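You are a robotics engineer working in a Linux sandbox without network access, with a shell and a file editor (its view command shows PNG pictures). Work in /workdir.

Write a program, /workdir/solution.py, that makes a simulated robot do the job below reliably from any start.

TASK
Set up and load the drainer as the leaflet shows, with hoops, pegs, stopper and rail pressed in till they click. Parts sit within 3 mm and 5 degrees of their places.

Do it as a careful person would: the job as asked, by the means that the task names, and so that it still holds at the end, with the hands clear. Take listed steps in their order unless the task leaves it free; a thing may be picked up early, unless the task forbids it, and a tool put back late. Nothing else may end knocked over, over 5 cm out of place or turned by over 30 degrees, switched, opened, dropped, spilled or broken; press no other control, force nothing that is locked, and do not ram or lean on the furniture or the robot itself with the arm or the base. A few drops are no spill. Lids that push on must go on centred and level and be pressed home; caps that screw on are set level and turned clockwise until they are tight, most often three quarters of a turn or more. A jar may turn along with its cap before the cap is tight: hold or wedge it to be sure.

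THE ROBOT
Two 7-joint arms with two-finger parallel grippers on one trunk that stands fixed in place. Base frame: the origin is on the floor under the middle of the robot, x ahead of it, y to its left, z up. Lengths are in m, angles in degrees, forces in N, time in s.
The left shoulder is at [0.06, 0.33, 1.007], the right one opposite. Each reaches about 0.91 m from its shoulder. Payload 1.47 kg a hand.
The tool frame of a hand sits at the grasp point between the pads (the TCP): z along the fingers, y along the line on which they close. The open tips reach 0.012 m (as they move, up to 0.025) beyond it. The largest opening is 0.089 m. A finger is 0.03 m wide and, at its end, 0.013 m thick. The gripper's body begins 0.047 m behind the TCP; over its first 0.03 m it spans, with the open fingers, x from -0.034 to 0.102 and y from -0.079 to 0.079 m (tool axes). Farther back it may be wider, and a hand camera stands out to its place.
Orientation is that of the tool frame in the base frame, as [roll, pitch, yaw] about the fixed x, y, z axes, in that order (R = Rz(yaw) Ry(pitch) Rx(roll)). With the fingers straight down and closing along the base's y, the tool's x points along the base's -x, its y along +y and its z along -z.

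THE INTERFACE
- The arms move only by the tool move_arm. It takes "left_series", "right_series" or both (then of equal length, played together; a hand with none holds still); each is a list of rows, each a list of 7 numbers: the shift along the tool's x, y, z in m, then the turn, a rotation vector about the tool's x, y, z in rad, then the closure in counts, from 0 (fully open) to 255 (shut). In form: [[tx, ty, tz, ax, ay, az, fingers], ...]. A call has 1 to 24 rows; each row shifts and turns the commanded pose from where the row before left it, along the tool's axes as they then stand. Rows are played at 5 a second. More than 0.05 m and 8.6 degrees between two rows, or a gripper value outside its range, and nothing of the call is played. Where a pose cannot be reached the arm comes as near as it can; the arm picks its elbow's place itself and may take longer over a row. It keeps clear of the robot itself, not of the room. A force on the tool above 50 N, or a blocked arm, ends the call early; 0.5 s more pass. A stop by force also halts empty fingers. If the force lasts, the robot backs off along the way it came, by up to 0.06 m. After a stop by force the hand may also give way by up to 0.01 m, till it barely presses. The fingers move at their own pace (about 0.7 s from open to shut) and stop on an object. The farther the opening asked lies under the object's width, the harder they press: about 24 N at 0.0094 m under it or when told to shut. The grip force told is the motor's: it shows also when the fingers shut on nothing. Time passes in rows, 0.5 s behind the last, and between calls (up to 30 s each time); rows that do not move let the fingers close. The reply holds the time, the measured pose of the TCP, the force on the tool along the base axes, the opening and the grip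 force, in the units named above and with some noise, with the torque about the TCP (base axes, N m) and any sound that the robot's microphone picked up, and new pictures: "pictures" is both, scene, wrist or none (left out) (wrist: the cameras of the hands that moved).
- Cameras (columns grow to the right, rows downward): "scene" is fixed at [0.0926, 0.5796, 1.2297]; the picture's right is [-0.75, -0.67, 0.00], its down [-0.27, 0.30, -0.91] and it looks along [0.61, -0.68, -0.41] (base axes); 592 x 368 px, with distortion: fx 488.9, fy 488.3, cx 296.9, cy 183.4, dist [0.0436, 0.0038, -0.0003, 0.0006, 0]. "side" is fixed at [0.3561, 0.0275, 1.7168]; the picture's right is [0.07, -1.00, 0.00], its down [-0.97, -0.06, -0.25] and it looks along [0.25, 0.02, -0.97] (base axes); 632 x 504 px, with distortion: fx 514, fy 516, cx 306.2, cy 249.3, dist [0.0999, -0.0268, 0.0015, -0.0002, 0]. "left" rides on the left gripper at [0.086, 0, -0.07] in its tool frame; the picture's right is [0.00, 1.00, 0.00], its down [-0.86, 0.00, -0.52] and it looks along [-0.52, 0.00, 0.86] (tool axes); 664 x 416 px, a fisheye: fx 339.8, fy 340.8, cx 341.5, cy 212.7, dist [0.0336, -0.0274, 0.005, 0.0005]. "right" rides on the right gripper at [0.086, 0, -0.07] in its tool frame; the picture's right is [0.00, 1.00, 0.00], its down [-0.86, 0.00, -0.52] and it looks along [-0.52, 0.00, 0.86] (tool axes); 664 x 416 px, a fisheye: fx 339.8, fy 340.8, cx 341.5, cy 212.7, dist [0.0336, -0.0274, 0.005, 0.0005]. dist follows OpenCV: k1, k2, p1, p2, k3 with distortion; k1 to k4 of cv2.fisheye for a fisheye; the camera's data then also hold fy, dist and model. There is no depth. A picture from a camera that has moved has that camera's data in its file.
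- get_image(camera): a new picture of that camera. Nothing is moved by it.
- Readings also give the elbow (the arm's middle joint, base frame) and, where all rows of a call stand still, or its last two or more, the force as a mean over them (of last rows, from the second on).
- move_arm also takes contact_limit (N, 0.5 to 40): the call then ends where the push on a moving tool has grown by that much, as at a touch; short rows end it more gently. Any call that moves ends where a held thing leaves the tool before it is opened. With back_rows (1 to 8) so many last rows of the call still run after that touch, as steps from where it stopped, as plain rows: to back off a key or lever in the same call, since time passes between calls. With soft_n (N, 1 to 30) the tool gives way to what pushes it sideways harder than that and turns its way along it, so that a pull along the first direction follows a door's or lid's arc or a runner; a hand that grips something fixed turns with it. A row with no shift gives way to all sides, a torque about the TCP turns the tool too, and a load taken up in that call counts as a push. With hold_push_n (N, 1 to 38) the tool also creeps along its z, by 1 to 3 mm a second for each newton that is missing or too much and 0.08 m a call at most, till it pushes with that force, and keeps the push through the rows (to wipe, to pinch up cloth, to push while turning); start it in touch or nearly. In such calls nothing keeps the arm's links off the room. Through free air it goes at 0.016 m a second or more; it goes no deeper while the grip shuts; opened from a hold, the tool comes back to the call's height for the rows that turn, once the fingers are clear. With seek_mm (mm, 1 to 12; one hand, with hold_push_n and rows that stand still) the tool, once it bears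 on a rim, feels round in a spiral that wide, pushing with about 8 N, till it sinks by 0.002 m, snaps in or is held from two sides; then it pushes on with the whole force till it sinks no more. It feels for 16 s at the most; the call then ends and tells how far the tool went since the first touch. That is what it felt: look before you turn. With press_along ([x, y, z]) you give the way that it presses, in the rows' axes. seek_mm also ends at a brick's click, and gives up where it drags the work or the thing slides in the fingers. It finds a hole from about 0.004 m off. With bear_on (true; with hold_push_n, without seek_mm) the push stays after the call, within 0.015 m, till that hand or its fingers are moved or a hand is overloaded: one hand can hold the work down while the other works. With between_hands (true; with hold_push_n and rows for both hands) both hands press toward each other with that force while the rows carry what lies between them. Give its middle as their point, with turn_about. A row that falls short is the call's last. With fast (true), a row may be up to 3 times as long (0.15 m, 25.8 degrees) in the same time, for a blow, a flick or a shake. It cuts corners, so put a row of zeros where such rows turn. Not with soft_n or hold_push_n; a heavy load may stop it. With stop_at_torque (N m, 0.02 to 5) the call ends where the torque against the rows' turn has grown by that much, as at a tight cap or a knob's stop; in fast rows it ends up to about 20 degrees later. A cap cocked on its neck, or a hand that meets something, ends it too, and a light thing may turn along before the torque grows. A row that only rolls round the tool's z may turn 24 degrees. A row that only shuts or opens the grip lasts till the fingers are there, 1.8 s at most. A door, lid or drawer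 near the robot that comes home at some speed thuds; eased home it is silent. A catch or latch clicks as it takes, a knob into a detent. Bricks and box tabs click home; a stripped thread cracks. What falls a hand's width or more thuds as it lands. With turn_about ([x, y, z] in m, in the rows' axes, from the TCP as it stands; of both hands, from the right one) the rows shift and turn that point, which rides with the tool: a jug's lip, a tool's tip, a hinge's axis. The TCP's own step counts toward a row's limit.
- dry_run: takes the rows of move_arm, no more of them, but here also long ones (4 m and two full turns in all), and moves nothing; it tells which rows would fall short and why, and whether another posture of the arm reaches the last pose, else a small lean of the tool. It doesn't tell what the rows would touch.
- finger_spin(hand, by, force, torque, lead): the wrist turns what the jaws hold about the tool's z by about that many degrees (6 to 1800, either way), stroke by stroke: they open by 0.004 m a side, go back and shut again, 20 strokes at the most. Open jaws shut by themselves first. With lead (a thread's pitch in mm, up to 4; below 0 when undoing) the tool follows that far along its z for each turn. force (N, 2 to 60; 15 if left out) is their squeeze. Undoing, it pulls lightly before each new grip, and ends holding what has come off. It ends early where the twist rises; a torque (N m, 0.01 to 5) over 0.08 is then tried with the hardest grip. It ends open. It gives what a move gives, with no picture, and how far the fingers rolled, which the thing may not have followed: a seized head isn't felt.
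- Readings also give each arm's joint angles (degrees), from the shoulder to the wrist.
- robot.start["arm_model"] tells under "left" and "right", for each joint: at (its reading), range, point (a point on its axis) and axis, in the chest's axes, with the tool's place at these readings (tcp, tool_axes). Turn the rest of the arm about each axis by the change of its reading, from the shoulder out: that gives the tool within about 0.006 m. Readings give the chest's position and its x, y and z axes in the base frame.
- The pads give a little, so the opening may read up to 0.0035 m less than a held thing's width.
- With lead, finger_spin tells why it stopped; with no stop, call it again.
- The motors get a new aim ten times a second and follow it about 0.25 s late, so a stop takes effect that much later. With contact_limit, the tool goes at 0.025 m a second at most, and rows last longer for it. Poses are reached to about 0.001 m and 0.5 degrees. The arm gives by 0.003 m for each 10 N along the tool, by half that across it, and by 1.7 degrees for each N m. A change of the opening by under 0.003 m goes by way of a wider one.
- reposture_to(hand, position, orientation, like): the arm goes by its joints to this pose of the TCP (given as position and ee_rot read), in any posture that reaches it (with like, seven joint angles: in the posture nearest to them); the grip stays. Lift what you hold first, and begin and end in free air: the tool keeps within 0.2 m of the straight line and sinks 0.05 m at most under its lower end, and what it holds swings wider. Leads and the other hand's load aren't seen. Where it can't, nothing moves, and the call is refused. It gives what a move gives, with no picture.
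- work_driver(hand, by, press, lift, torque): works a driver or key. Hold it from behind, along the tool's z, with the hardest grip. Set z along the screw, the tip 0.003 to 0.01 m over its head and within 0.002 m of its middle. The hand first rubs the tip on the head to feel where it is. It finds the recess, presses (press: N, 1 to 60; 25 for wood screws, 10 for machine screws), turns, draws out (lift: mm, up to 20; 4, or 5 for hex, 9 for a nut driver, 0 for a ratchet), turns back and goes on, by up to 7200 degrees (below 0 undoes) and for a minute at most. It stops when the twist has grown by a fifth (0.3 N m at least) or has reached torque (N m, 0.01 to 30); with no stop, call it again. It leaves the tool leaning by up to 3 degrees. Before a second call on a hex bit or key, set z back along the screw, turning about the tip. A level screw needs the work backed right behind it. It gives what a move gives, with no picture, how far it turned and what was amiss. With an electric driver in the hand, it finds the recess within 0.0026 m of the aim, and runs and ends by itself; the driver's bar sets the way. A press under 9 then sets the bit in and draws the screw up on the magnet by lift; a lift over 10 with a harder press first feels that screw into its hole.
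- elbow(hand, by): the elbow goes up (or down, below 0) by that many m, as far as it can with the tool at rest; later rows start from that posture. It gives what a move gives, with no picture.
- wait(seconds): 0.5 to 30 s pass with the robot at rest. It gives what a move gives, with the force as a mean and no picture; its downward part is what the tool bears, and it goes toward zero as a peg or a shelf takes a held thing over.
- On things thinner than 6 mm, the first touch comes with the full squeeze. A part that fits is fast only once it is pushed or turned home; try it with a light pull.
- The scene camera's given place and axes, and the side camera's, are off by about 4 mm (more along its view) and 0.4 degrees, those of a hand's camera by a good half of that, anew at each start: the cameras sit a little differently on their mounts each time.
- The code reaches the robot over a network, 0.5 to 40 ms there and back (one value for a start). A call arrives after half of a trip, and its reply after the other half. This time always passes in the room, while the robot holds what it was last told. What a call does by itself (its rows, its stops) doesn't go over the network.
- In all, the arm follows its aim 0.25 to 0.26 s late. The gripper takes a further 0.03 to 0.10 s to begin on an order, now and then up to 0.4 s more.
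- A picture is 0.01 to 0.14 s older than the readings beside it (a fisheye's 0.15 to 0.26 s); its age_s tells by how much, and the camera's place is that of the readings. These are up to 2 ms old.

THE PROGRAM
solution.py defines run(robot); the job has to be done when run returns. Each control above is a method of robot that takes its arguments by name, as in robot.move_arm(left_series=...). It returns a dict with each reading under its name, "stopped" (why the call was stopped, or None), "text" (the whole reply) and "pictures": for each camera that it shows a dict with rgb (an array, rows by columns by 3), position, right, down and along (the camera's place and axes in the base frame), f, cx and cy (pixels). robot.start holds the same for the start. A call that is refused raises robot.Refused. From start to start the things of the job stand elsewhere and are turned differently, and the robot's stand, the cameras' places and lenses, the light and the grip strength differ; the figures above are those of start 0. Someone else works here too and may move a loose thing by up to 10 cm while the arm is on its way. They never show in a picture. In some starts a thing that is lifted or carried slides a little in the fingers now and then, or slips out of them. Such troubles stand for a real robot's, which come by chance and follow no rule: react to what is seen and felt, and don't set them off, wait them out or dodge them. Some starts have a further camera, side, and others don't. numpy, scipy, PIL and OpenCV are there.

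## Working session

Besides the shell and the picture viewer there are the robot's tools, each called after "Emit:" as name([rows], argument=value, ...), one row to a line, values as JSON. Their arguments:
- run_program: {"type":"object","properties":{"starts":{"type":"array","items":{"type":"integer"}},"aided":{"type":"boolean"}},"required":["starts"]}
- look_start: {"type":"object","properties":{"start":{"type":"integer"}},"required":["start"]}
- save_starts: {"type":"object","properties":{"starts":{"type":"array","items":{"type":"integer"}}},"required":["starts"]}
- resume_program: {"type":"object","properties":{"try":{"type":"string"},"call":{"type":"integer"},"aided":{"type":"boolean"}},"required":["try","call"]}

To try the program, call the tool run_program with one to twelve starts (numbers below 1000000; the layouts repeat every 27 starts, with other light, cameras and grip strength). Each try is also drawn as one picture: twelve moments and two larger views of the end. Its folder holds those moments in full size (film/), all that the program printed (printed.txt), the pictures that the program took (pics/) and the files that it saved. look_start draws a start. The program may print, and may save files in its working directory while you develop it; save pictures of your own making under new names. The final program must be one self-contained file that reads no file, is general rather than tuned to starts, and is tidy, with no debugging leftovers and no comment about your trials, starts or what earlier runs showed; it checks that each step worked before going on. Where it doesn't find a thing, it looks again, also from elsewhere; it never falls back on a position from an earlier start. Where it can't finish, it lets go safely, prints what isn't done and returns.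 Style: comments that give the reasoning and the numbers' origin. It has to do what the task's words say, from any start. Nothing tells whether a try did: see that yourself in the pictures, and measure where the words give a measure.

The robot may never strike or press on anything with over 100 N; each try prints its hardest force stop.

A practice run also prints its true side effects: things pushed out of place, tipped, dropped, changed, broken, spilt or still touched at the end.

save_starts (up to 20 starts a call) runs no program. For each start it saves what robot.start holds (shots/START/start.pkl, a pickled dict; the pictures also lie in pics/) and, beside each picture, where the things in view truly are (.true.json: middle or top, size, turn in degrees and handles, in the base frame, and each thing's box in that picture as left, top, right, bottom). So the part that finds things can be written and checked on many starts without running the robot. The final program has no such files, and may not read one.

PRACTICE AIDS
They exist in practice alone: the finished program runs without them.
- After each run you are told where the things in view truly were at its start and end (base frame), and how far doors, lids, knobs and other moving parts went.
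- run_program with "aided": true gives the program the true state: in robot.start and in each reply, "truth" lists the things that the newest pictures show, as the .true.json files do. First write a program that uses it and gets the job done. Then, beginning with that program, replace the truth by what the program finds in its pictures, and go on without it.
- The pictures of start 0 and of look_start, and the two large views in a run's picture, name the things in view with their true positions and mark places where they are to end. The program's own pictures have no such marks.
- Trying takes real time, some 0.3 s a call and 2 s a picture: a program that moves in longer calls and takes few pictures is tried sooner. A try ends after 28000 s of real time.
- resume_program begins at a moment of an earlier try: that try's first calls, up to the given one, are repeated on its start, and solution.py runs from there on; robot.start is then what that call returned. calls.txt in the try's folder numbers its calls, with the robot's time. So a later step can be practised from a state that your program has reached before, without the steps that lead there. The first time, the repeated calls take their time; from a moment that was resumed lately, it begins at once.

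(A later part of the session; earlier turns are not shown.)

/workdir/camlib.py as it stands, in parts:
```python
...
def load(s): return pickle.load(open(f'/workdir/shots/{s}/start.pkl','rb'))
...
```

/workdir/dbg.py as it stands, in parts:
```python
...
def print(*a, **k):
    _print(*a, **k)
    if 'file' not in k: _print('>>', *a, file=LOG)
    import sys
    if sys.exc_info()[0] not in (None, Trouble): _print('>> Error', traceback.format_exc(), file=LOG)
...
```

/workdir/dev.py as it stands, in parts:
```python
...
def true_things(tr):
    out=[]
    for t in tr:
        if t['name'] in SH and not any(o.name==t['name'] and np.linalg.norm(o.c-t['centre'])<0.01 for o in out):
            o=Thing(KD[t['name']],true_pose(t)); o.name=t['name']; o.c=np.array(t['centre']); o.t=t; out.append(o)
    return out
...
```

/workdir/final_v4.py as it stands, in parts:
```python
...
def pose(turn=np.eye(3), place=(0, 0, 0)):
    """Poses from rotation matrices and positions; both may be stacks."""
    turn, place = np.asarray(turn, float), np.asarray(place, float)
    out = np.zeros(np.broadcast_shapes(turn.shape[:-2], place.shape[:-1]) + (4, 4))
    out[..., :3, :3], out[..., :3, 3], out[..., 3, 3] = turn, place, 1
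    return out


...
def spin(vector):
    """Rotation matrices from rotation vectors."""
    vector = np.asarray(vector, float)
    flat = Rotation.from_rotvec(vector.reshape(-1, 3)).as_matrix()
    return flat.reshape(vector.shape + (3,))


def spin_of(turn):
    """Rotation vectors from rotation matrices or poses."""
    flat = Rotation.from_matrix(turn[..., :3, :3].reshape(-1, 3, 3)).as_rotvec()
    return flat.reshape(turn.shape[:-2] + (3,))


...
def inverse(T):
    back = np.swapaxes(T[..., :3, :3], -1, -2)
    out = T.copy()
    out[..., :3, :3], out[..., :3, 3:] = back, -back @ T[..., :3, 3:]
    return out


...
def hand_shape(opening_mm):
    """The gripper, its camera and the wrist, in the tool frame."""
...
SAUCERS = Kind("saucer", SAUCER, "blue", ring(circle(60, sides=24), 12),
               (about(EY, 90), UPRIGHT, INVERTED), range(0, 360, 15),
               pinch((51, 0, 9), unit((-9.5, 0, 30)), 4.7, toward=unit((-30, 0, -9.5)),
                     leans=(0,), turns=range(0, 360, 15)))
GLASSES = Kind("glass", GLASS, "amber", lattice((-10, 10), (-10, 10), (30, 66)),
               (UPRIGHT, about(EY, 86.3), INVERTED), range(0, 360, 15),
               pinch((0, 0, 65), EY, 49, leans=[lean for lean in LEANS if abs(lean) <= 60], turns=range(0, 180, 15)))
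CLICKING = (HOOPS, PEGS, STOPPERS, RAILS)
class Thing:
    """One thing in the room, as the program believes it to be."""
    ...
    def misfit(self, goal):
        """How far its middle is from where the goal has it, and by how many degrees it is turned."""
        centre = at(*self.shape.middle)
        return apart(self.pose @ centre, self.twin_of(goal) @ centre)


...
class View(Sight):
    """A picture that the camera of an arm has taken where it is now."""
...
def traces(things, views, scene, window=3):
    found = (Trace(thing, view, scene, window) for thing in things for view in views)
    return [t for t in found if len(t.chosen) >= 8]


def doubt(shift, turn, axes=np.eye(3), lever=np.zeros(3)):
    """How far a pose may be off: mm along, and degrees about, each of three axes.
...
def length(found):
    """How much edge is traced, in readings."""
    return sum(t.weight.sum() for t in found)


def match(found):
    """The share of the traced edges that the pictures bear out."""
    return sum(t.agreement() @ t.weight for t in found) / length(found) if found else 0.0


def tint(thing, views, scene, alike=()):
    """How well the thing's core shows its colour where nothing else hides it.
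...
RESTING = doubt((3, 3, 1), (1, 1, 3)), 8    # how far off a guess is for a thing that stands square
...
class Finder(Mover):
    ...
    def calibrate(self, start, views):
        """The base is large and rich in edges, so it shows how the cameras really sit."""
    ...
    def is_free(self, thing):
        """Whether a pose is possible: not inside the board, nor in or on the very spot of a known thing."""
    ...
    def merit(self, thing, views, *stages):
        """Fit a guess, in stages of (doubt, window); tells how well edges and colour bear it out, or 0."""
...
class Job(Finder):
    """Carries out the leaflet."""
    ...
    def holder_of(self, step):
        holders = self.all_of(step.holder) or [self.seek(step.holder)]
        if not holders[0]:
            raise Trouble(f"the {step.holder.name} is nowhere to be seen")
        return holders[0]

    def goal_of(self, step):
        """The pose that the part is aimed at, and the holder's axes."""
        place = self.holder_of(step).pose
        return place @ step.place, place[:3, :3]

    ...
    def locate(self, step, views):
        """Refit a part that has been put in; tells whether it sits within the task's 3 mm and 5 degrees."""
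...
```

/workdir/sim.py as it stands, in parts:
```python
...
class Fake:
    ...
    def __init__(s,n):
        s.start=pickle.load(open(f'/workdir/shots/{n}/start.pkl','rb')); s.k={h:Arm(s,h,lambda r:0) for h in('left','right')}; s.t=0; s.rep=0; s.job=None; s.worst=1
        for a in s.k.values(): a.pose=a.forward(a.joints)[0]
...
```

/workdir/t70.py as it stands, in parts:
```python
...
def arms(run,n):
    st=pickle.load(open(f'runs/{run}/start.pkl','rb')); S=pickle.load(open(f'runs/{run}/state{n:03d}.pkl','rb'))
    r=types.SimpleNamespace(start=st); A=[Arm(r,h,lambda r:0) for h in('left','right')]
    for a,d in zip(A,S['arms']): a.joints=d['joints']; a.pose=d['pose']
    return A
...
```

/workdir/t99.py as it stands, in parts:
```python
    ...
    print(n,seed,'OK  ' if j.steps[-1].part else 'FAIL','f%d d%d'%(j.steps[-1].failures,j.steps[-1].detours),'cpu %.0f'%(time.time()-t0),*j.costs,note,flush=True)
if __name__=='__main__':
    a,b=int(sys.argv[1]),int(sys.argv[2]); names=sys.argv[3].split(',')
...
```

```bash
cd /workdir && sed -n 30,80p dev.py; cat dbg.py; grep -n "class View" -A45 final_v4.py; grep -n "^def tint" -A30 final_v4.py
```

```text
    V=[]
    for i,v in enumerate(d['views']):
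        a=arms[v['hand']]; a.pose=pose(v['R'],v['p']); c=v['pic']
        if i<2: a.mount=inverse(a.pose)@pose(spin(spin_of(np.column_stack([c[k] for k in('right','down','along')]))),c['position'])
        V.append(View(c,a,[(hand_shape(round(v['w']*1000)),a.pose)]))
    return d,arms,V
def overlay(view,found,k=2,gain=1.0):
    im=cv2.resize(np.clip(view.lens['rgb']*gain,0,255).astype(np.uint8),None,fx=k,fy=k,interpolation=cv2.INTER_CUBIC)
    for t in found:
        if t.view is not view: continue
        for p,a in zip(t.pixels,t.agreement()):
            q=np.round((p+0.5)*k-0.5).astype(int); cv2.circle(im,tuple(q),0 if k<4 else 1,(0,255,0) if a>0.5 else (255,0,255),-1)
    return im
def tile(ims,cols):
    h=max(i.shape[0] for i in ims); w=max(i.shape[1] for i in ims); rows=-(-len(ims)//cols); out=np.zeros((rows*h,cols*w,3),np.uint8)
    for n,i in enumerate(ims): out[n//cols*h:n//cols*h+i.shape[0],n%cols*w:n%cols*w+i.shape[1]]=i
    return out

def edge_stats(data,shape,round_=False):
    """data: list of traces of that shape. Displacement of each edge line, in the part's frame (mm)."""
    from collections import defaultdict
    G=defaultdict(list)
    for t in data:
        k=np.argmax(t.strength*np.exp(-0.5*(t.offsets/1.5)**2),1); i=np.arange(len(k)); o=t.offsets[i,k]; w=(t.strength*np.exp(-0.5*(t.offsets/2.0)**2))[i,k]
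        sl=t.slope@t.thing.pose[:3,:3]*MM
        for c,oo,ww,s_,tw in zip(t.chosen,o,w,sl,t.weight):
            p=shape.points[c]*1000; a=shape.along[c]
            if round_:
                r=np.hypot(*p[:2]); key=('side',round(p[2]/20)*20) if shape.smooth[c] else ('r%.1f'%r if 0 else 'r%d'%round(r),'z%.1f'%p[2]); J=[s_[:2]@p[:2]/r,s_[2]]
            else:
                ax=np.argmax(np.abs(a))
                if abs(a[ax])<0.999: continue
                oth=[j for j in range(3) if j!=ax]; key=tuple('%s%.1f'%('xyz'[j],p[j]) for j in oth); J=s_[oth]
            G[key].append((*J,oo,ww,tw))
    for key in sorted(G,key=str):
        A=np.array(G[key]); w=A[:,3]*A[:,4]
        if A[:,4].sum()<15: continue
        H=(A[:,:2].T*w)@A[:,:2]+np.eye(2)*0.02*w.sum(); x=np.linalg.solve(H,(A[:,:2].T*w)@A[:,2])
        print('   ',key,'n %d seen %.2f'%(A[:,4].sum(),w.sum()/A[:,4].sum()),x.round(2),'sd',np.sqrt(np.diag(np.linalg.inv(H))*w.sum()).round(1))


# ======== development harness (not part of the final program)
import pickle, time, traceback, os
np.set_printoptions(precision=2, suppress=True, linewidth=220)
LOG = open('log.txt', 'w', buffering=1)
def log(*a): print(*a, file=LOG)
KINDS = {k.name: k for k in (TRAY, PARTS_BOARD, SURROUNDINGS, HOOPS, PEGS, STOPPERS, RAILS, CUPS, DIVIDERS, SAUCERS, GLASSES)}
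TRUE = {'drainer base': 'base', 'saucer hoop': 'hoop', 'orange peg': 'peg', 'black drain stopper': 'stopper', 'steel rail': 'rail',
        'hooked cutlery cup': 'cup', 'cup divider': 'divider', 'saucer': 'saucer', 'amber tea glass': 'glass'}
class Enough(BaseException): pass
class Spy:
    def __init__(s, robot):
        s.r, s.start, s.Refused, s.n, s.t, s.truth, s.last = robot, robot.start, robot.Refused, 0, 0, None, None
    def __getattr__(s, name):
        def call(**kw):
            s.n += 1
            if s.t > LIMIT: raise Enough()
            try: r = getattr(s.r, name)(**kw)
            except s.Refused as e:
                log('  #%d %s REFUSED %s' % (s.n, name, e)); raise
            s.t = r.get('time_s', s.t); s.last = r
            if r.get('pictures'): s.truth = r.get('truth')
            h = kw.get('hand') or ('left' if 'left_series' in kw else 'right')
            opt = {k: (np.round(v, 2).tolist()) for k, v in kw.items() if k in ('contact_limit', 'hold_push_n', 'seek_mm', 'soft_n')}
            e = ''
            if name == 'move_arm' and not r['stopped']:
                rows = np.array(kw[h + '_series']); A = functools.reduce(np.matmul, pose(spin(rows[:, 3:6]), rows[:, :3]), JOB[0].arms[h == 'right'].aim)
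                e = 'e%s a%s' % (((r[h + '_position'] - A[:3, 3]) * 1e3).round(1), np.degrees(spin_of(Rotation.from_euler('xyz', r[h + '_ee_rot'], degrees=True).as_matrix() @ A[:3, :3].T)).round(1))
            stop = r['stopped'] or ''
            if 'changed by as much' in stop: stop = 'TOUCH' + stop.split()[3]
            log('  #%d t%.0f %s n%d %s p%s %s F%s w%.1f %s %s' % (s.n, s.t, h[0] + ('' if name == 'move_arm' else ' ' + name), len(kw.get(h + '_series', ())), ' '.join(k[0] + str(v) for k, v in opt.items()), (np.array(r[h + '_position']) * 1e3).round(1), e,
                np.array(r[h + '_contact_force']).round().astype(int), r[h + '_gripper_width'] * 1e3, stop[:110], ' '.join(l for l in r['text'].splitlines() if l.startswith(('heard', 'note', 'seek')))))
            return r
        return call
def err(job, thing):
    T = [t for t in (job.robot.truth or []) if TRUE.get(t['name']) == thing.kind.name]
    if not T: return ''
    t = min(T, key=lambda t: np.linalg.norm(thing.middle - t['centre']))
    return 'err%s tilt %.1f/%s' % (((thing.middle - t['centre']) * 1e3).round(1), angle_between(thing.pose[:3, 2], EZ), t.get('tilt', 0))
def state(job):
    ix = lambda t: job.things.index(t) if t in job.things else None
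    return dict(n=job.robot.n, things=[(t.kind.name, t.pose) for t in job.things], room=[t.pose for t in job.room],
                holders=[(ix(a), ix(b)) for a, b in job.holders.items()], parts=[ix(s.part) for s in job.steps], fast=[ix(t) for t in job.fast], shaken=[ix(t) for t in job.shaken],
                arms=[dict(mount=a.mount, closure=a.closure, load=ix(a.load), hold=a.hold, gripped=getattr(a, 'gripped', 0), pose=a.pose, aim=a.aim, joints=a.joints, width=a.width) for a in job.arms])
def restore(job, S):
    job.things = [Thing(KINDS[k], p) for k, p in S['things']]; job.room = [Thing(SURROUNDINGS, p) for p in S['room']]
    get = lambda i: None if i is None else job.things[i]
    job.board = (job.all_of(PARTS_BOARD) or [None])[0]; job.holders = {get(a): get(b) for a, b in S['holders'] if a is not None and b is not None}
    for s, i in zip(job.steps, S['parts']): s.part = get(i)
    F = {get(i) for i in S.get('fast', [i for i in S['parts'] if i is not None and get(i).kind in CLICKING])}; job.tales = {frozenset(F): 0}
    for a, d in zip(job.arms, S['arms']): a.__dict__.update(d); a.load = get(d['load'])
def wrap(cls, name, before=None, after=None):
    old = getattr(cls, name)
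    def new(s, *a, **k):
        if before: before(s, *a)
        t0 = time.process_time(); r = old(s, *a, **k)
        if after: after(s, r, time.process_time() - t0, *a)
        return r
    setattr(cls, name, new)
def _look(job, views, dt, *arms):
    pickle.dump(dict(state=state(job), truth=job.robot.truth, views=[(v.arm.side, cv2.imencode('.png', job.robot.last['pictures'][v.arm.side]['rgb'])[1]) for v in views]),
                open('look%03d.pkl' % job.robot.n, 'wb'))
wrap(Mover, 'look', after=_look)
def _conf(job, r, dt, thing, views, guesses):
    if views and job.robot.n > 0 and thing in job.things:
        F = traces([thing], views, job.things)
        log('      %s %s match %.2f tint %.2f n%s moved %s %.1fdeg %s cpu %.1f' % ('fit' if r else 'NOFIT', thing.kind.name, match(F), tint(thing, views, job.things), [round(f.weight.sum()) for f in F], ((thing.middle - apply(guesses[0][0], thing.shape.middle)) * 1e3).round(1), apart(guesses[0][0], thing.pose)[1], err(job, thing), dt))
wrap(Finder, 'confirm', after=_conf)
_fit = fit
def fit(doubts, views, scene, window=10, arms=()):
    first = {t: t.middle for t in doubts}; R = {t: t.pose for t in doubts}; found = _fit(doubts, views, scene, window, arms)
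    if arms:
        for t in doubts: log('      fit %s w%d match %.2f n%s moved %s %.1fdeg %s' % (t.kind.name, window, match(found), [round(f.weight.sum()) for f in found], ((t.middle - first[t]) * 1e3).round(1), apart(R[t], t.pose)[1], err(JOB[0], t)))
    return found
VERBOSE, JOB = [True], [None]
def quiet(*a): VERBOSE[0] = False
def loud(job, r, dt, *a):
    VERBOSE[0] = True
    if isinstance(r, list):
        for t in r: log('   found', t.kind.name, (t.middle * 1e3).round(1), err(job, t), 'cpu %.1f' % dt)
        if not r: log('   no', a[0].name, 'cpu %.1f' % dt)
def _admit(job, r, dt, cands, views, count):
    log('   admit', cands[0][1].kind.name if cands else '', np.sort([m for m, t in cands])[::-1][:5], *['%s %s' % ((t.middle * 1e3).round(1), err(job, t)) for t in r])
wrap(Finder, 'admit', after=_admit)
def _do(job, step):
    pickle.dump(state(job), open('state%03d.pkl' % job.robot.n, 'wb')); log('== step', job.steps.index(step), step.kind.name, 'call', job.robot.n, 't%.0f' % job.robot.t)
wrap(Job, 'do', _do)
wrap(Job, 'fetch', lambda job, thing, g: log('   fetch %s %s cost %.1f w%.0f+%.0f z%s x%s' % (thing.kind.name, g.arm.side, g.cost, g.width * 1e3, g.spare * 1e3, (thing.pose @ inverse(g.hold))[:3, 2], (thing.pose @ inverse(g.hold))[:3, 0])))
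def _off(job, arm, step):
    goal, axes = job.goal_of(step); return ((arm.load.pose - arm.load.twin_of(goal))[:3, 3] @ axes * 1e3).round(1)
for _n in ('aim', 'land', 'sink'): wrap(Job, _n, after=lambda job, r, dt, arm, step, *a, _n=_n: log('   ' + _n, step.kind.name, r if _n != 'sink' else '', _off(job, arm, step)))
def _loc(job, r, dt, step, views):
    d, a = step.part.misfit(job.goal_of(step)[0]); log('   locate', step.kind.name, r, '%.1f mm %.1f deg' % (d * 1e3, a))
wrap(Job, 'locate', after=_loc)
wrap(Job, 'review', lambda job: log('== review'))
wrap(Job, 'watch', after=lambda job, r, dt, arm, *a: log('   watch', (job.other(arm).pose @ job.other(arm).mount)[:3, 3] - arm.load.middle, 'cpu %.1f' % dt))
def _nm(job, t): return t.kind.name[0] + str(job.all_of(t.kind).index(t) if t in job.things else '?')
wrap(Mover, 'suspects', after=lambda job, r, dt: log('   suspects', {_nm(job, t): round(float(v), 1) for t, v in r.items() if v < 7}))
def _tales(job, r, dt, *a):
    best = sorted(job.tales.items(), key=lambda p: p[1])
    s = [(' '.join(sorted(_nm(job, t) for t in tale)), round(float(o), 1)) for tale, o in best[:4]]
    if s != getattr(job, '_said', None): log('   tales', s, len(best))
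    job._said = s
wrap(Mover, 'retell', after=_tales)
wrap(Mover, 'plan', after=lambda job, r, dt, t, *a: dt > 4 and log('   plan', t.kind.name, r and round(r.cost, 1), 'cpu %.0f' % dt))
wrap(Job, 'press', after=lambda job, r, dt, arm: log('   press', arm.load in job.fast))
_print = print
def print(*a, **k):
    _print(*a, **k)
    if 'file' not in k: _print('>>', *a, file=LOG)
    import sys
    if sys.exc_info()[0] not in (None, Trouble): _print('>> Error', traceback.format_exc(), file=LOG)
_run = run
_init = Job.__init__
def _new_init(job, robot):
    JOB[0] = job
    if RESUME:
        now = robot.start; robot.start = pickle.load(open(RESUME[0] + '/start.pkl', 'rb')); _init(job, robot)
        S = pickle.load(open(RESUME[0] + '/state%03d.pkl' % RESUME[1], 'rb')); restore(job, S); robot.n = S['n']
        for a, d in zip(job.arms, S['arms']): a.read(now); a.aim = d.get('aim', a.pose)
        job.survey = lambda: None
    else: _init(job, robot)
    only = ONLY
    if PER: only = PER[min(PER, key=lambda k: np.abs(np.array(k) - robot.start['left_position']).sum())]
    if only: job.steps[:] = [job.steps[i] for i in only]
    pickle.dump(robot.start, open('start.pkl', 'wb'))
Job.__init__ = _new_init
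def run(robot):
    try: _run(Spy(robot))
    except Enough: log('ENOUGH')
    except Exception:
        log(traceback.format_exc()); raise
    log('cpu %.0f' % time.process_time())
554:class View(Sight):
555-    """A picture that the camera of an arm has taken where it is now."""
556-
557-    def __init__(self, rgb, arm, hands):
558-        super().__init__(arm, arm.pose, hands)
559-        self.image = cv2.GaussianBlur(rgb.astype(np.float32), (0, 0), 0.6)
560-        self.edges = edge_field(self.image)
561-
562-    @functools.cached_property
563-    def tints(self):
564-        """How well each pixel fits each of the colours (0 to 255)."""
565-        red, green, blue = cv2.split(np.log(self.image + 4))
566-        measures = np.dstack([red - green, blue - green, green - np.median(green)])
567-        return np.dstack([255 * np.exp(-0.5 * np.sum(((measures - middle) / spread) ** 2, -1))
568-                          for middle, spread in np.float32(list(COLOURS.values()))]).astype(np.uint8)
569-
570-
571-class Trace:
572-    """The edges of one thing in one view, and the picture's edges near each of them."""
573-
574-    PEAKS = 5
575-
576-    def __init__(self, thing, view, scene, window):
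577-        shape, place, camera = thing.shape, thing.pose, view.camera
578-        eye = apply(inverse(place), camera[:3, 3])
579-        chosen = shape.facing(eye)
580-        blockers = [(t.shape, t.pose) for t in scene if t is not thing] + [(shape, place)]
581-        chosen = chosen[view.shows(apply(place, shape.skin(chosen)), blockers)]
582-        self.thing, self.view, self.chosen = thing, view, chosen
583-        self.points = apply(place, shape.apparent(chosen, eye))
584-        self.pixels = view.project(self.points)
585-        if not len(chosen):
586-            return
587-        slopes = np.stack([view.project(self.points + 1e-4 * e) - self.pixels
588-                           for e in np.eye(3)], -1) / 1e-4
589-        tangent = np.einsum("nij,nj->ni", slopes, shape.along[chosen] @ place[:3, :3].T)
590-        self.normal = unit(tangent[:, ::-1] * (1, -1))
591-        slope = np.einsum("ni,nij->nj", self.normal, slopes)
592-        # From close by, the faults of the models would show: there a "pixel" is taken to be 0.75 mm.
593-        self.zoom = np.maximum(np.linalg.norm(slope, axis=1) * 0.75 * MM, 1)[:, None]
594-        self.slope = slope / self.zoom
595-        # Errors along an edge go together, so 20 pixels of it count as one reading.
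596-        self.weight = np.linalg.norm(tangent, axis=1) / self.zoom[:, 0] * shape.spacing / 20
597-        self.find_peaks(window)
598-
599-    def find_peaks(self, window):
707:def tint(thing, views, scene, alike=()):
708-    """How well the thing's core shows its colour where nothing else hides it.
709-
710-    Before one of the things that are alike, the colour proves little. Nor does a plate that is seen edge on.
711-    """
712-    core, values, weights = apply(thing.pose, thing.kind.core), [], []
713-    blockers = [(t.shape, t.pose) for t in scene if t is not thing]
714-    for view in views:
715-        points = core[view.shows(core + 0.5 * MM * EZ, blockers)]
716-        if len(points):
717-            rays = unit(points - view.camera[:3, 3])
718-            telling = view.shows(points + 0.2 * rays, [(t.shape, t.pose) for t in alike])
719-            fits = sample(view.tints[..., thing.kind.colour], view.project(points)[None])[0] / 255
720-            values.append(np.minimum(fits, np.where(telling | (not alike), 1, 0.25)))
721-            weights.append(0.1 + np.abs(rays @ thing.pose[:3, 1]) * (thing.kind is DIVIDERS))
722-    return np.average(np.concatenate(values), weights=np.concatenate(weights)) if values else 0.0
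723-
724-
725-class Search:
726-    """Looks for things by stacking the views, as seen from above, level by level.
727-
728-    An edge or a colour that really lies at a level falls on the same spot in
729-    all views; anything higher or lower is smeared out.
730-    """
731-
732-    BINS = 8
733-
734-    def __init__(self, views, low, high, cell):
735-        self.views, self.cell, self.low = views, cell, np.array(low[:2])
736-        self.size = 8 * np.ceil((np.array(high[:2]) - self.low) / cell / 8).astype(int)
737-        self.levels = {}
```

```bash
cd /workdir && cat > /tmp/m.py <<'E'
import cv2,sys,numpy as np
d=sys.argv[1]; names=sys.argv[3:]
ims=[]
for n in names:
    im=cv2.imread(f'{d}/pics/{n}.png'); cv2.putText(im,n,(5,20),0,0.7,(0,255,255),2); ims.append(im)
while len(ims)%3: ims.append(np.zeros_like(ims[0]))
cv2.imwrite(sys.argv[2],np.vstack([np.hstack(ims[i:i+3]) for i in range(0,len(ims),3)]))
E
python3 /tmp/m.py runs/066_start231 v/a.png 361_left 361_right 367_right 414_left 416_right 421_right 424_right 426_right 429_left; python3 /tmp/m.py runs/066_start231 v/b.png 490_right 492_left 504_left 514_right 518_right 520_right 582_left 582_right 586_right
```

```text
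(no output)
```

View /workdir/v/a.png

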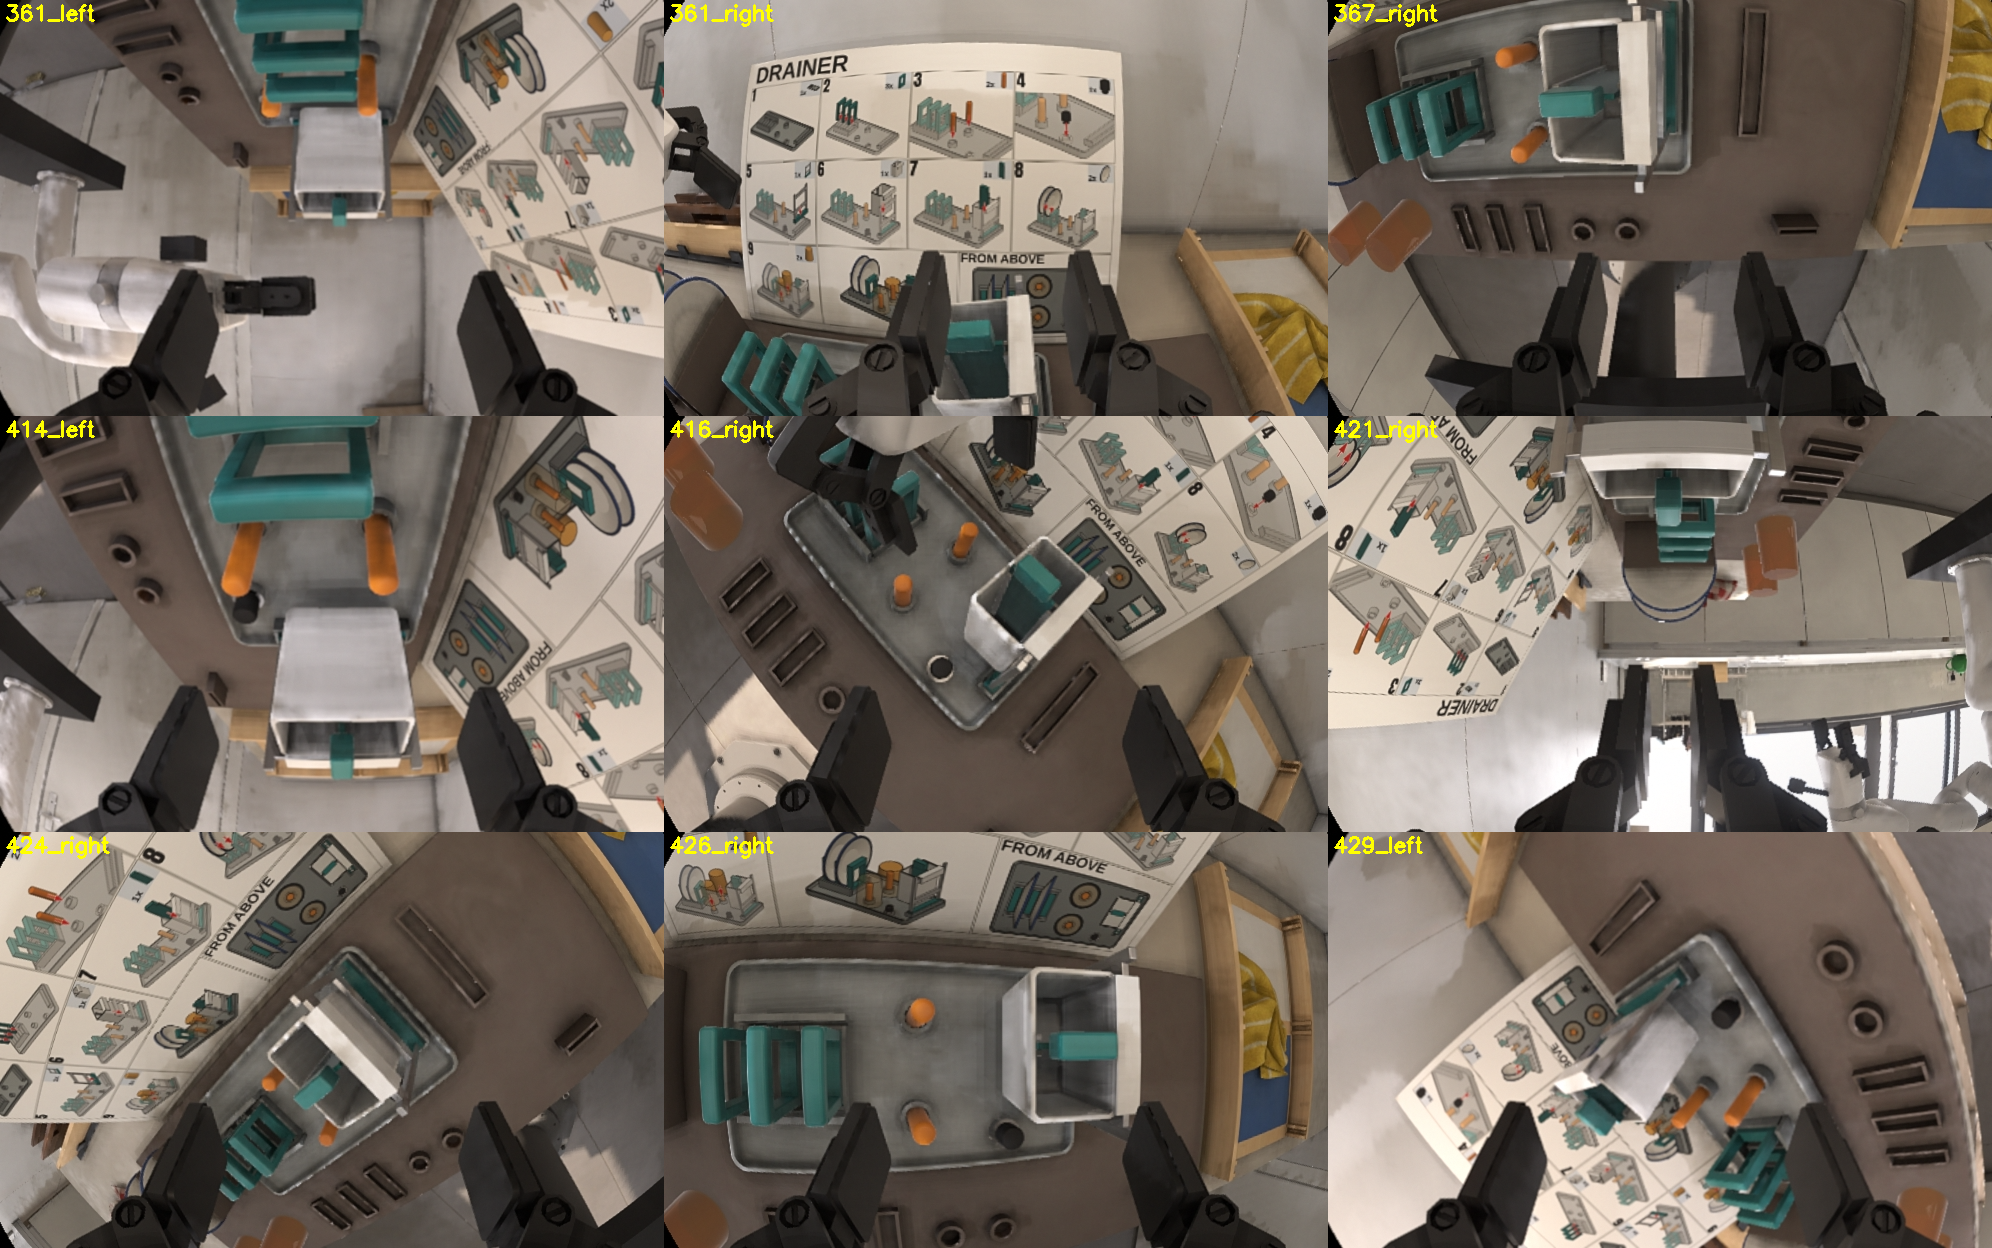

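View /workdir/v/b.png

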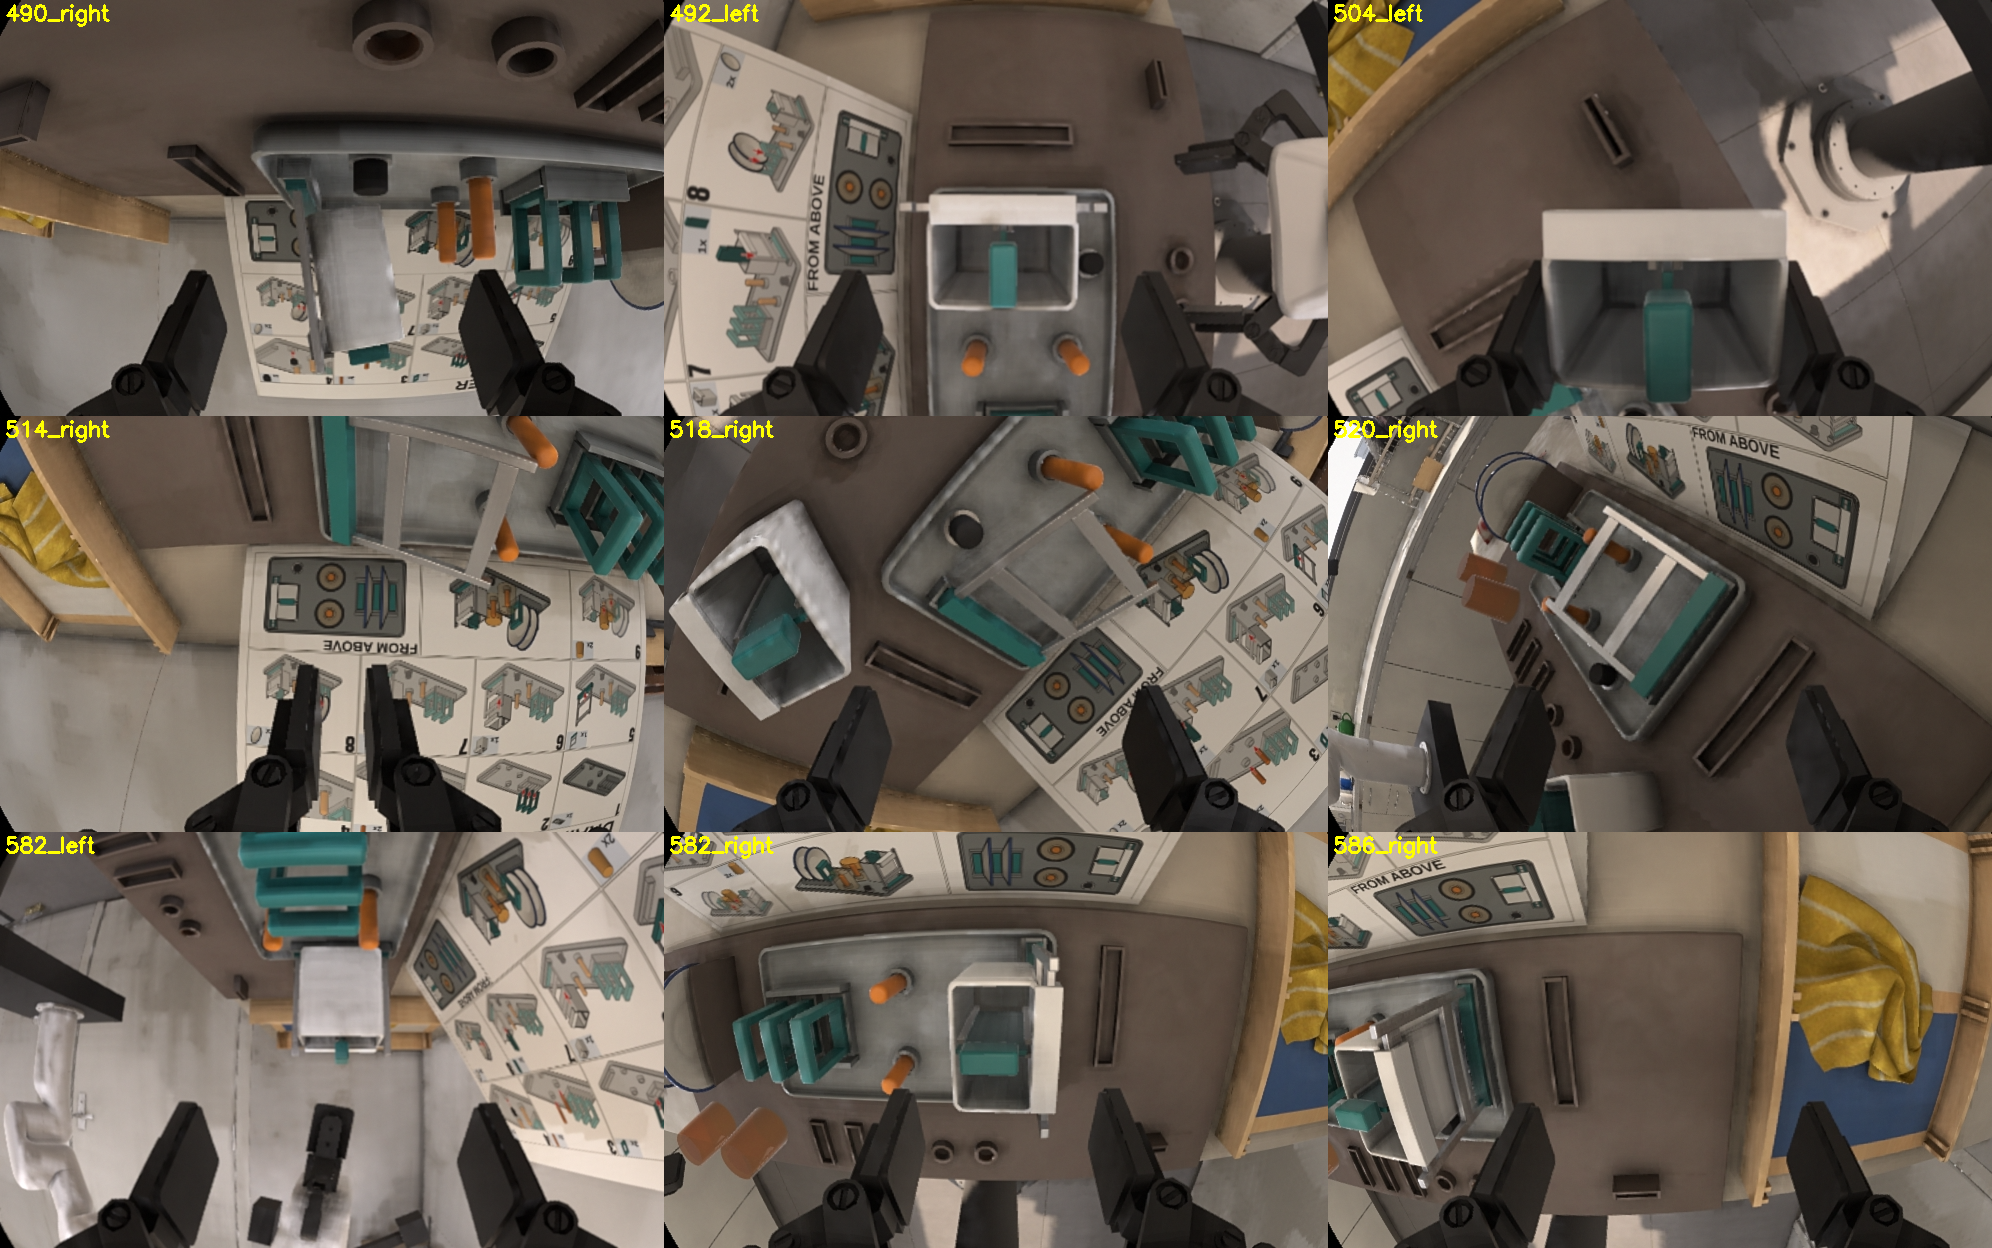

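Emit:
save_starts(starts=[231])

```text
shots/231: start.pkl, pics/000_scene.true.json, pics/000_right.true.json, pics/000_left.true.json, pics/000_side.true.json
```

```bash
cd /workdir && grep -n "^class Arm" -A75 final_v4.py; grep -n "def hands" -A5 final_v4.py; sed -n 322,372p runs/066_start231/calls.txt | tr '\n' ';'
```

```text
813:class Arm:
814-    """One arm: its readings, its kinematics and its moves."""
815-
816-    # Elbow up, with the wrist bent down, to either side, or up.
817-    SEEDS = np.radians([(0, 15, 0, 100, q5, q6, 0) for q5, q6 in ((0, 50), (-80, 50), (80, 50), (0, -45))])
818-    # The arm as balls: from the elbow to the wrist, then wrist, body, camera and fingers. The robot
819-    # swerves where a hand's middle comes within 0.165 m of the other forearm's axis; the radii allow for that.
820-    FOREARM = np.linspace(0, 1, 5)[:, None]
821-    HAND = np.array([(0, 0, -0.17), (0, 0.04, -0.08), (0, -0.04, -0.08), (0.08, 0, -0.085),
822-                     (0, 0.03, -0.01), (0, -0.03, -0.01)])
823-    RADII = np.array([0.11, 0.1, 0.1, 0.1, 0.1, 0.07, 0.06, 0.06, 0.04, 0.045, 0.045])
824-
825-    def __init__(self, robot, side, listen):
826-        start, model = robot.start, robot.start["arm_model"][side]
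827-        chest = pose(np.transpose(start["chest axes"]), start["chest position"])
828-        self.robot, self.side, self.listen = robot, side, listen
829-        self.pivots, self.axes = apply(chest, np.array(model["point"])), unit(model["axis"]) @ chest[:3, :3].T
830-        self.zero, self.limits = np.radians(model["at"]), np.radians(model["range"])
831-        self.tool = chest @ pose(spin(spin_of(np.transpose(model["tool_axes"]))), model["tcp"])
832-        self.load = self.hold = None        # the thing in the hand, and its pose in the tool frame
833-        self.closure = self.troubles = 0    # troubles: how often a step has failed with this load
834-        self.pose = None
835-        self.read(start)
836-        self.aim = self.pose                # the commanded pose, which the rows shift and turn
837-        self.lens = start["pictures"][side]
838-        camera = np.column_stack([self.lens[axis] for axis in ("right", "down", "along")])
839-        self.mount = inverse(self.pose) @ pose(spin(spin_of(camera)), self.lens["position"])
840-
841-    def read(self, reply):
842-        def reading(name):
843-            return np.array(reply[f"{self.side}_{name}"], float)
844-
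845-        now = pose(Rotation.from_euler("xyz", reading("ee_rot"), degrees=True).as_matrix(), reading("position"))
846-        self.trail, self.pose = np.array([now if self.pose is None else self.pose, now]), now
847-        self.joints, self.width = np.radians(reading("joint angles")), float(reading("gripper_width"))
848-        if self.load:
849-            self.load.pose = self.pose @ self.hold
850-
851-    @property
852-    def shape(self):
853-        return hand_shape(round(self.width / MM))
854-
855-    def forward(self, joints):
856-        """For a stack of postures: the tool's pose and each joint's pivot and axis."""
857-        turns = spin((joints - self.zero)[..., None] * self.axes)
858-        links = pose(turns, self.pivots - np.einsum("...ij,...j->...i", turns, self.pivots))
859-        for i in range(1, 7):
860-            links[..., i, :, :] = links[..., i - 1, :, :] @ links[..., i, :, :]
861-        pivots, axes = (np.einsum("...ij,...j->...i", links[..., :3, :3], v) for v in (self.pivots, self.axes))
862-        return links[..., 6, :, :] @ self.tool, pivots + links[..., :3, 3], axes
863-
864-    def solve(self, goals, joints, rounds, ease=0.0):
865-        """Damped least squares, as the robot follows rows; ease draws the elbow upright.
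866-
867-        Gives the joints and whether they reach the goals. 0.3 m weighs turns against shifts.
868-        """
869-        for _ in range(rounds):
870-            tools, pivots, axes = self.forward(joints)
871-            miss = np.concatenate([(goals - tools)[..., :3, 3], 0.3 * spin_of(goals @ inverse(tools))], -1)
872-            slopes = np.concatenate([np.cross(axes, tools[..., None, :3, 3] - pivots), 0.3 * axes], -1)
873-            drift = -ease * joints * (0, 0, 1, 0, 0.15, 0, 0)
874-            wanted = miss - np.einsum("...i,...ij->...j", drift, slopes)
875-            gram = np.swapaxes(slopes, -1, -2) @ slopes + 1e-4 * np.eye(6)
876-            change = drift + (slopes @ np.linalg.solve(gram, wanted[..., None]))[..., 0]
877-            joints = joints + change / np.maximum(1, np.abs(change).max(-1, keepdims=True) / 0.5)
878-        return joints, np.linalg.norm(miss, axis=-1) < 2 * MM
879-
880-    def strain(self, joints):
881-        """What a posture costs: joints near their ends, the elbow swung out or nearly straight."""
882-        spare = np.degrees(np.minimum(joints - self.limits[:, 0], self.limits[:, 1] - joints))
883-        degrees = np.degrees(joints)
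884-        cost = (2 * np.sum(np.maximum(1 - spare / 45, 0) ** 2, -1) + (degrees[..., 2] / 70) ** 2
885-                + (degrees[..., 4] / 150) ** 2 + np.maximum((70 - degrees[..., 3]) / 25, 0) ** 2)
886-        # The arm is at full stretch with the elbow at 28 degrees. Plans are made with
887-        # an empty hand and keep a reserve, which may be used up once the load is taken.
888-        reserve = 0 if self.load else 4
1388:    def hands(self):
1389-        return [(arm.shape, arm.pose) for arm in self.arms]
1390-
1391-    def vantage(self, arm, points, but, dislike):
1392-        """The best pose from which an arm's camera sees the points: (cost, tool, posture).
1393-
322 647.8 s reposture_to;323 650.2 s move_arm;324 651.4 s move_arm;325 652.1 s move_arm;326 655.8 s move_arm;327 656.5 s move_arm;328 657.3 s move_arm;329 658.6 s move_arm;330 660.3 s move_arm;331 661.7 s move_arm;332 662.5 s move_arm;333 663.2 s move_arm;334 664.4 s move_arm;335 666.0 s move_arm;336 667.1 s move_arm;337 667.9 s move_arm;338 669.0 s move_arm;339 670.8 s move_arm;340 671.9 s move_arm;341 672.7 s move_arm;342 673.4 s move_arm;343 674.2 s move_arm;344 674.9 s move_arm;345 675.7 s move_arm;346 676.4 s move_arm;347 677.6 s move_arm;348 679.3 s move_arm;349 680.2 s move_arm;350 681.0 s move_arm;351 681.7 s move_arm;352 682.9 s move_arm;353 684.5 s move_arm;354 685.6 s move_arm;355 686.4 s move_arm;356 687.1 s move_arm;357 687.9 s move_arm;358 688.6 s move_arm;359 689.4 s move_arm;360 690.1 s move_arm;361 690.9 s move_arm;362 691.6 s move_arm;363 692.4 s move_arm;364 693.5 s move_arm;365 695.3 s move_arm;366 696.5 s move_arm;367 698.0 s move_arm;368 699.6 s move_arm;369 705.5 s move_arm;370 707.9 s move_arm;371 708.6 s move_arm;372 714.6 s move_arm;
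```

```bash
cd /workdir && cat > t110.py <<'E'
"""Rebuild the state of an unaided try from its pictures."""
from dev import *
import json
np.set_printoptions(precision=3,suppress=True,linewidth=200)
class R:
    def __init__(s,n): s.start=pickle.load(open(f'/workdir/shots/{n}/start.pkl','rb'))
def rebuild(d,n):
    j=Job(R(n)); given={a.side:a.mount for a in j.arms}
    def view(name,w=89):
        side=name.split('_')[1]; a=j.arms[side=='right']; c=json.load(open(f'{d}/pics/{name}.json'))
        a.pose=pose(spin(spin_of(np.column_stack([c[k] for k in('right','down','along')]))),c['position'])@inverse(given[side])
        return View(cv2.imread(f'{d}/pics/{name}.png')[...,::-1],a,[(hand_shape(w),a.pose)])
    names=sorted(os.path.basename(f)[:-4] for f in glob.glob(d+'/pics/*_left.png')+glob.glob(d+'/pics/*_right.png'))
    V=[view(x) for x in names[:10]]
    assert j.calibrate(V[:2],V[2:])
    return j,view,names
def fill(j,k):
    for s in j.steps[:k]:
        h=j.holder_of(s); s.part=Thing(s.kind,h.pose@s.place@s.sag); j.things.append(s.part); j.holders[s.part]=h
    j.tales={frozenset(t for t in j.holders if t.kind in CLICKING):0}
if __name__=='__main__':
    d='/workdir/runs/066_start231'
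    j,view,names=rebuild(d,231); print(j.things[0].middle); fill(j,8)
    s=j.steps[8]
    for label,group in [('in',['582_left','582_right']),('in',['586_right','588_right']),('in',['588_right','590_right']),('in',['594_left','596_right']),('in',['599_right','601_left']),
                  ('out',['337_left','337_right']),('out',['341_right']),('out',['326_left','326_right']),('lean',['424_right','426_right']),('lean',['414_left','416_right'])]:
        V=[view(x) for x in group]; s.part=Thing(s.kind,j.goal_of(s)[0])
        ok=j.locate(s,V); F=traces([s.part],V,j.things)
        t=Thing(s.kind,j.goal_of(s)[0])
        print(label,group,ok,np.array(s.part.misfit(j.goal_of(s)[0])),'match %.2f len %.1f tint %.2f'%(match(F),length(F),tint(s.part,V,j.things)),'merit %.2f'%j.merit(t,V,RESTING,(doubt(2,3),6)),j.is_free(t))
    s.part=Thing(s.kind,j.goal_of(s)[0]); j.things.append(s.part); j.holders[s.part]=j.steps[7].part
    ix=lambda t:j.things.index(t) if t in j.things else None
    S=dict(n=325,things=[(t.kind.name,t.pose) for t in j.things],room=[t.pose for t in j.room],holders=[(ix(a),ix(b)) for a,b in j.holders.items()],parts=[ix(s.part) for s in j.steps],
           fast=[ix(s.part) for s in j.steps[:6]],arms=[dict(mount=a.mount,closure=0,load=None,hold=None) for a in j.arms])
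    # the things still on the board
    T=[t for f in glob.glob('/workdir/shots/231/pics/*.true.json') for t in (lambda d:d if isinstance(d,list) else d['things'])(json.load(open(f)))]
    S['things']+=[(t.kind.name,t.pose) for t in true_things(T) if t.kind in (SAUCERS,GLASSES)]
    pickle.dump(S,open('/workdir/s231.pkl','wb'))
E
export OMP_NUM_THREADS=1 OPENBLAS_NUM_THREADS=1; time python3 t110.py; grep -n "def let_go" -B45 -A25 final_v4.py
```

```text
[0.7   0.045 0.767]
in ['582_left', '582_right'] True [0.001 0.899] match 0.69 len 12.3 tint 0.26 merit 0.36 True
in ['586_right', '588_right'] True [0.001 0.475] match 0.81 len 5.0 tint 0.29 merit 0.47 True
in ['588_right', '590_right'] True [0.001 0.055] match 0.94 len 3.5 tint 0.79 merit 0.83 True
in ['594_left', '596_right'] True [0.   0.34] match 0.73 len 3.9 tint 0.36 merit 0.00 True
in ['599_right', '601_left'] True [0.001 0.679] match 0.68 len 6.5 tint 0.34 merit 0.00 True
out ['337_left', '337_right'] False [0. 0.] match 0.23 len 12.8 tint 0.00 merit 0.00 True
out ['341_right'] False [0. 0.] match 0.00 len 0.0 tint 0.00 merit 0.00 True
out ['326_left', '326_right'] False [0. 0.] match 0.18 len 13.1 tint 0.00 merit 0.00 True
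lean ['424_right', '426_right'] False [0. 0.] match 0.13 len 12.7 tint 0.29 merit 0.00 True
lean ['414_left', '416_right'] False [0. 0.] match 0.38 len 13.7 tint 0.23 merit 0.00 True
984-        return self.play(line(self.aim, goal, 5 * MM, 2), contact_limit=force)
985-
986-    def steady(self, goal, gauge, point=np.zeros(3)):
987-        """Work the tool onto a pose; tells whether it touched something.
988-
989-        The columns of gauge are three directions, each divided by the miss that
990-        is allowed along it at the point (in the tool frame).
991-        The joints stick and slip, which scatters the tool by about 0.5 mm round
992-        its aim. Making up for all of a miss would add to that, so only half is.
993-        """
994-        for _ in range(8):
995-            if np.linalg.norm(apply(goal - self.pose, point) @ gauge) < 1 and apart(self.pose, goal)[1] < 0.5:
996-                break
997-            self.aim = between(self.aim, self.pose, 0.5)
998-            if self.feel(goal):
999-                return True
1000-        return False
1001-
1002-    def home_in(self, stations, point):
1003-        """Feel through the poses, and so learn how far a point of the tool lags; tells whether it touched something.
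1004-
1005-        The lag drifts by a millimetre in 5 cm and scatters by half of that, so a running mean of it is made up for.
1006-        """
1007-        if apart(self.aim, self.pose)[1] > 0.5:     # more than the arm's own error: a stop has left it turned
1008-            self.aim = self.pose
1009-        for count, station in enumerate(stations, 1):
1010-            if self.feel(station):
1011-                return True
1012-            self.aim = shifted(self.aim, apply(self.pose - self.aim, point) / min(count, 3))
1013-        return False
1014-
1015-    def jaws(self, opening, on_the_way=False):
1016-        """Set the opening, or let the fingers narrow to it during the next move."""
1017-        closure = max(round(255 * (1 - opening / 0.0889)), 0)   # the counts are evenly spread over the 89 mm
1018-        if on_the_way:
1019-            self.closure = max(closure, self.closure)
1020-        elif closure != self.closure:
1021-            self.closure = closure
1022-            self.command(np.zeros((2, 6)))
1023-
1024-    def take(self, thing, hold):
1025-        self.load, self.hold, self.gripped, self.troubles = thing, hold, self.width, 0
1026-        thing.pose = self.pose @ hold
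1027-        self.taken_from = thing.middle
1028-
1029:    def let_go(self, opening):
1030-        self.jaws(opening)
1031-        self.load = None
1032-
1033-    def reposture(self, goal, joints):
1034-        """Go to a pose by the joints; tells whether the robot found a way."""
1035-        orientation = Rotation.from_matrix(goal[:3, :3]).as_euler("xyz", degrees=True)
1036-        try:
1037-            reply = self.robot.reposture_to(hand=self.side, position=goal[:3, 3].tolist(),
1038-                                            orientation=orientation.tolist(), like=np.degrees(joints).tolist())
1039-        except self.robot.Refused:
1040-            return False
1041-        self.heed(reply, goal)
1042-        return True
1043-
1044-
1045-# ---------------------------------------------------------------- planning and moving
1046-
1047-DOWN = about(EX, 180)       # fingers down, camera on the far side
1048-BACK_OFF, RISE = 0.025, 0.045   # the hand leaves a grip along its fingers, then upward
1049-SPARE_TO_TAKE, SPARE_TO_LEAVE = (12 * MM, 7 * MM), 7 * MM    # opening beyond the part's width
1050-GRAZE = -2 * MM             # the last of a way is felt, so an overlap that small does no harm
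1051-HEADROOM = 0.06             # a hand that holds something keeps that much higher
1052-# How far the finger tips reach past the gripped point, and what a shallow grip costs.
1053-DEPTHS = [(12 * MM, 0), (9 * MM, 0.1), (6 * MM, 0.3), (4 * MM, 0.6), (3 * MM, 0.9), (2 * MM, 1.4), (1 * MM, 2)]
1054-
real	0m22.160s
user	0m14.810s
sys	0m4.150s
```

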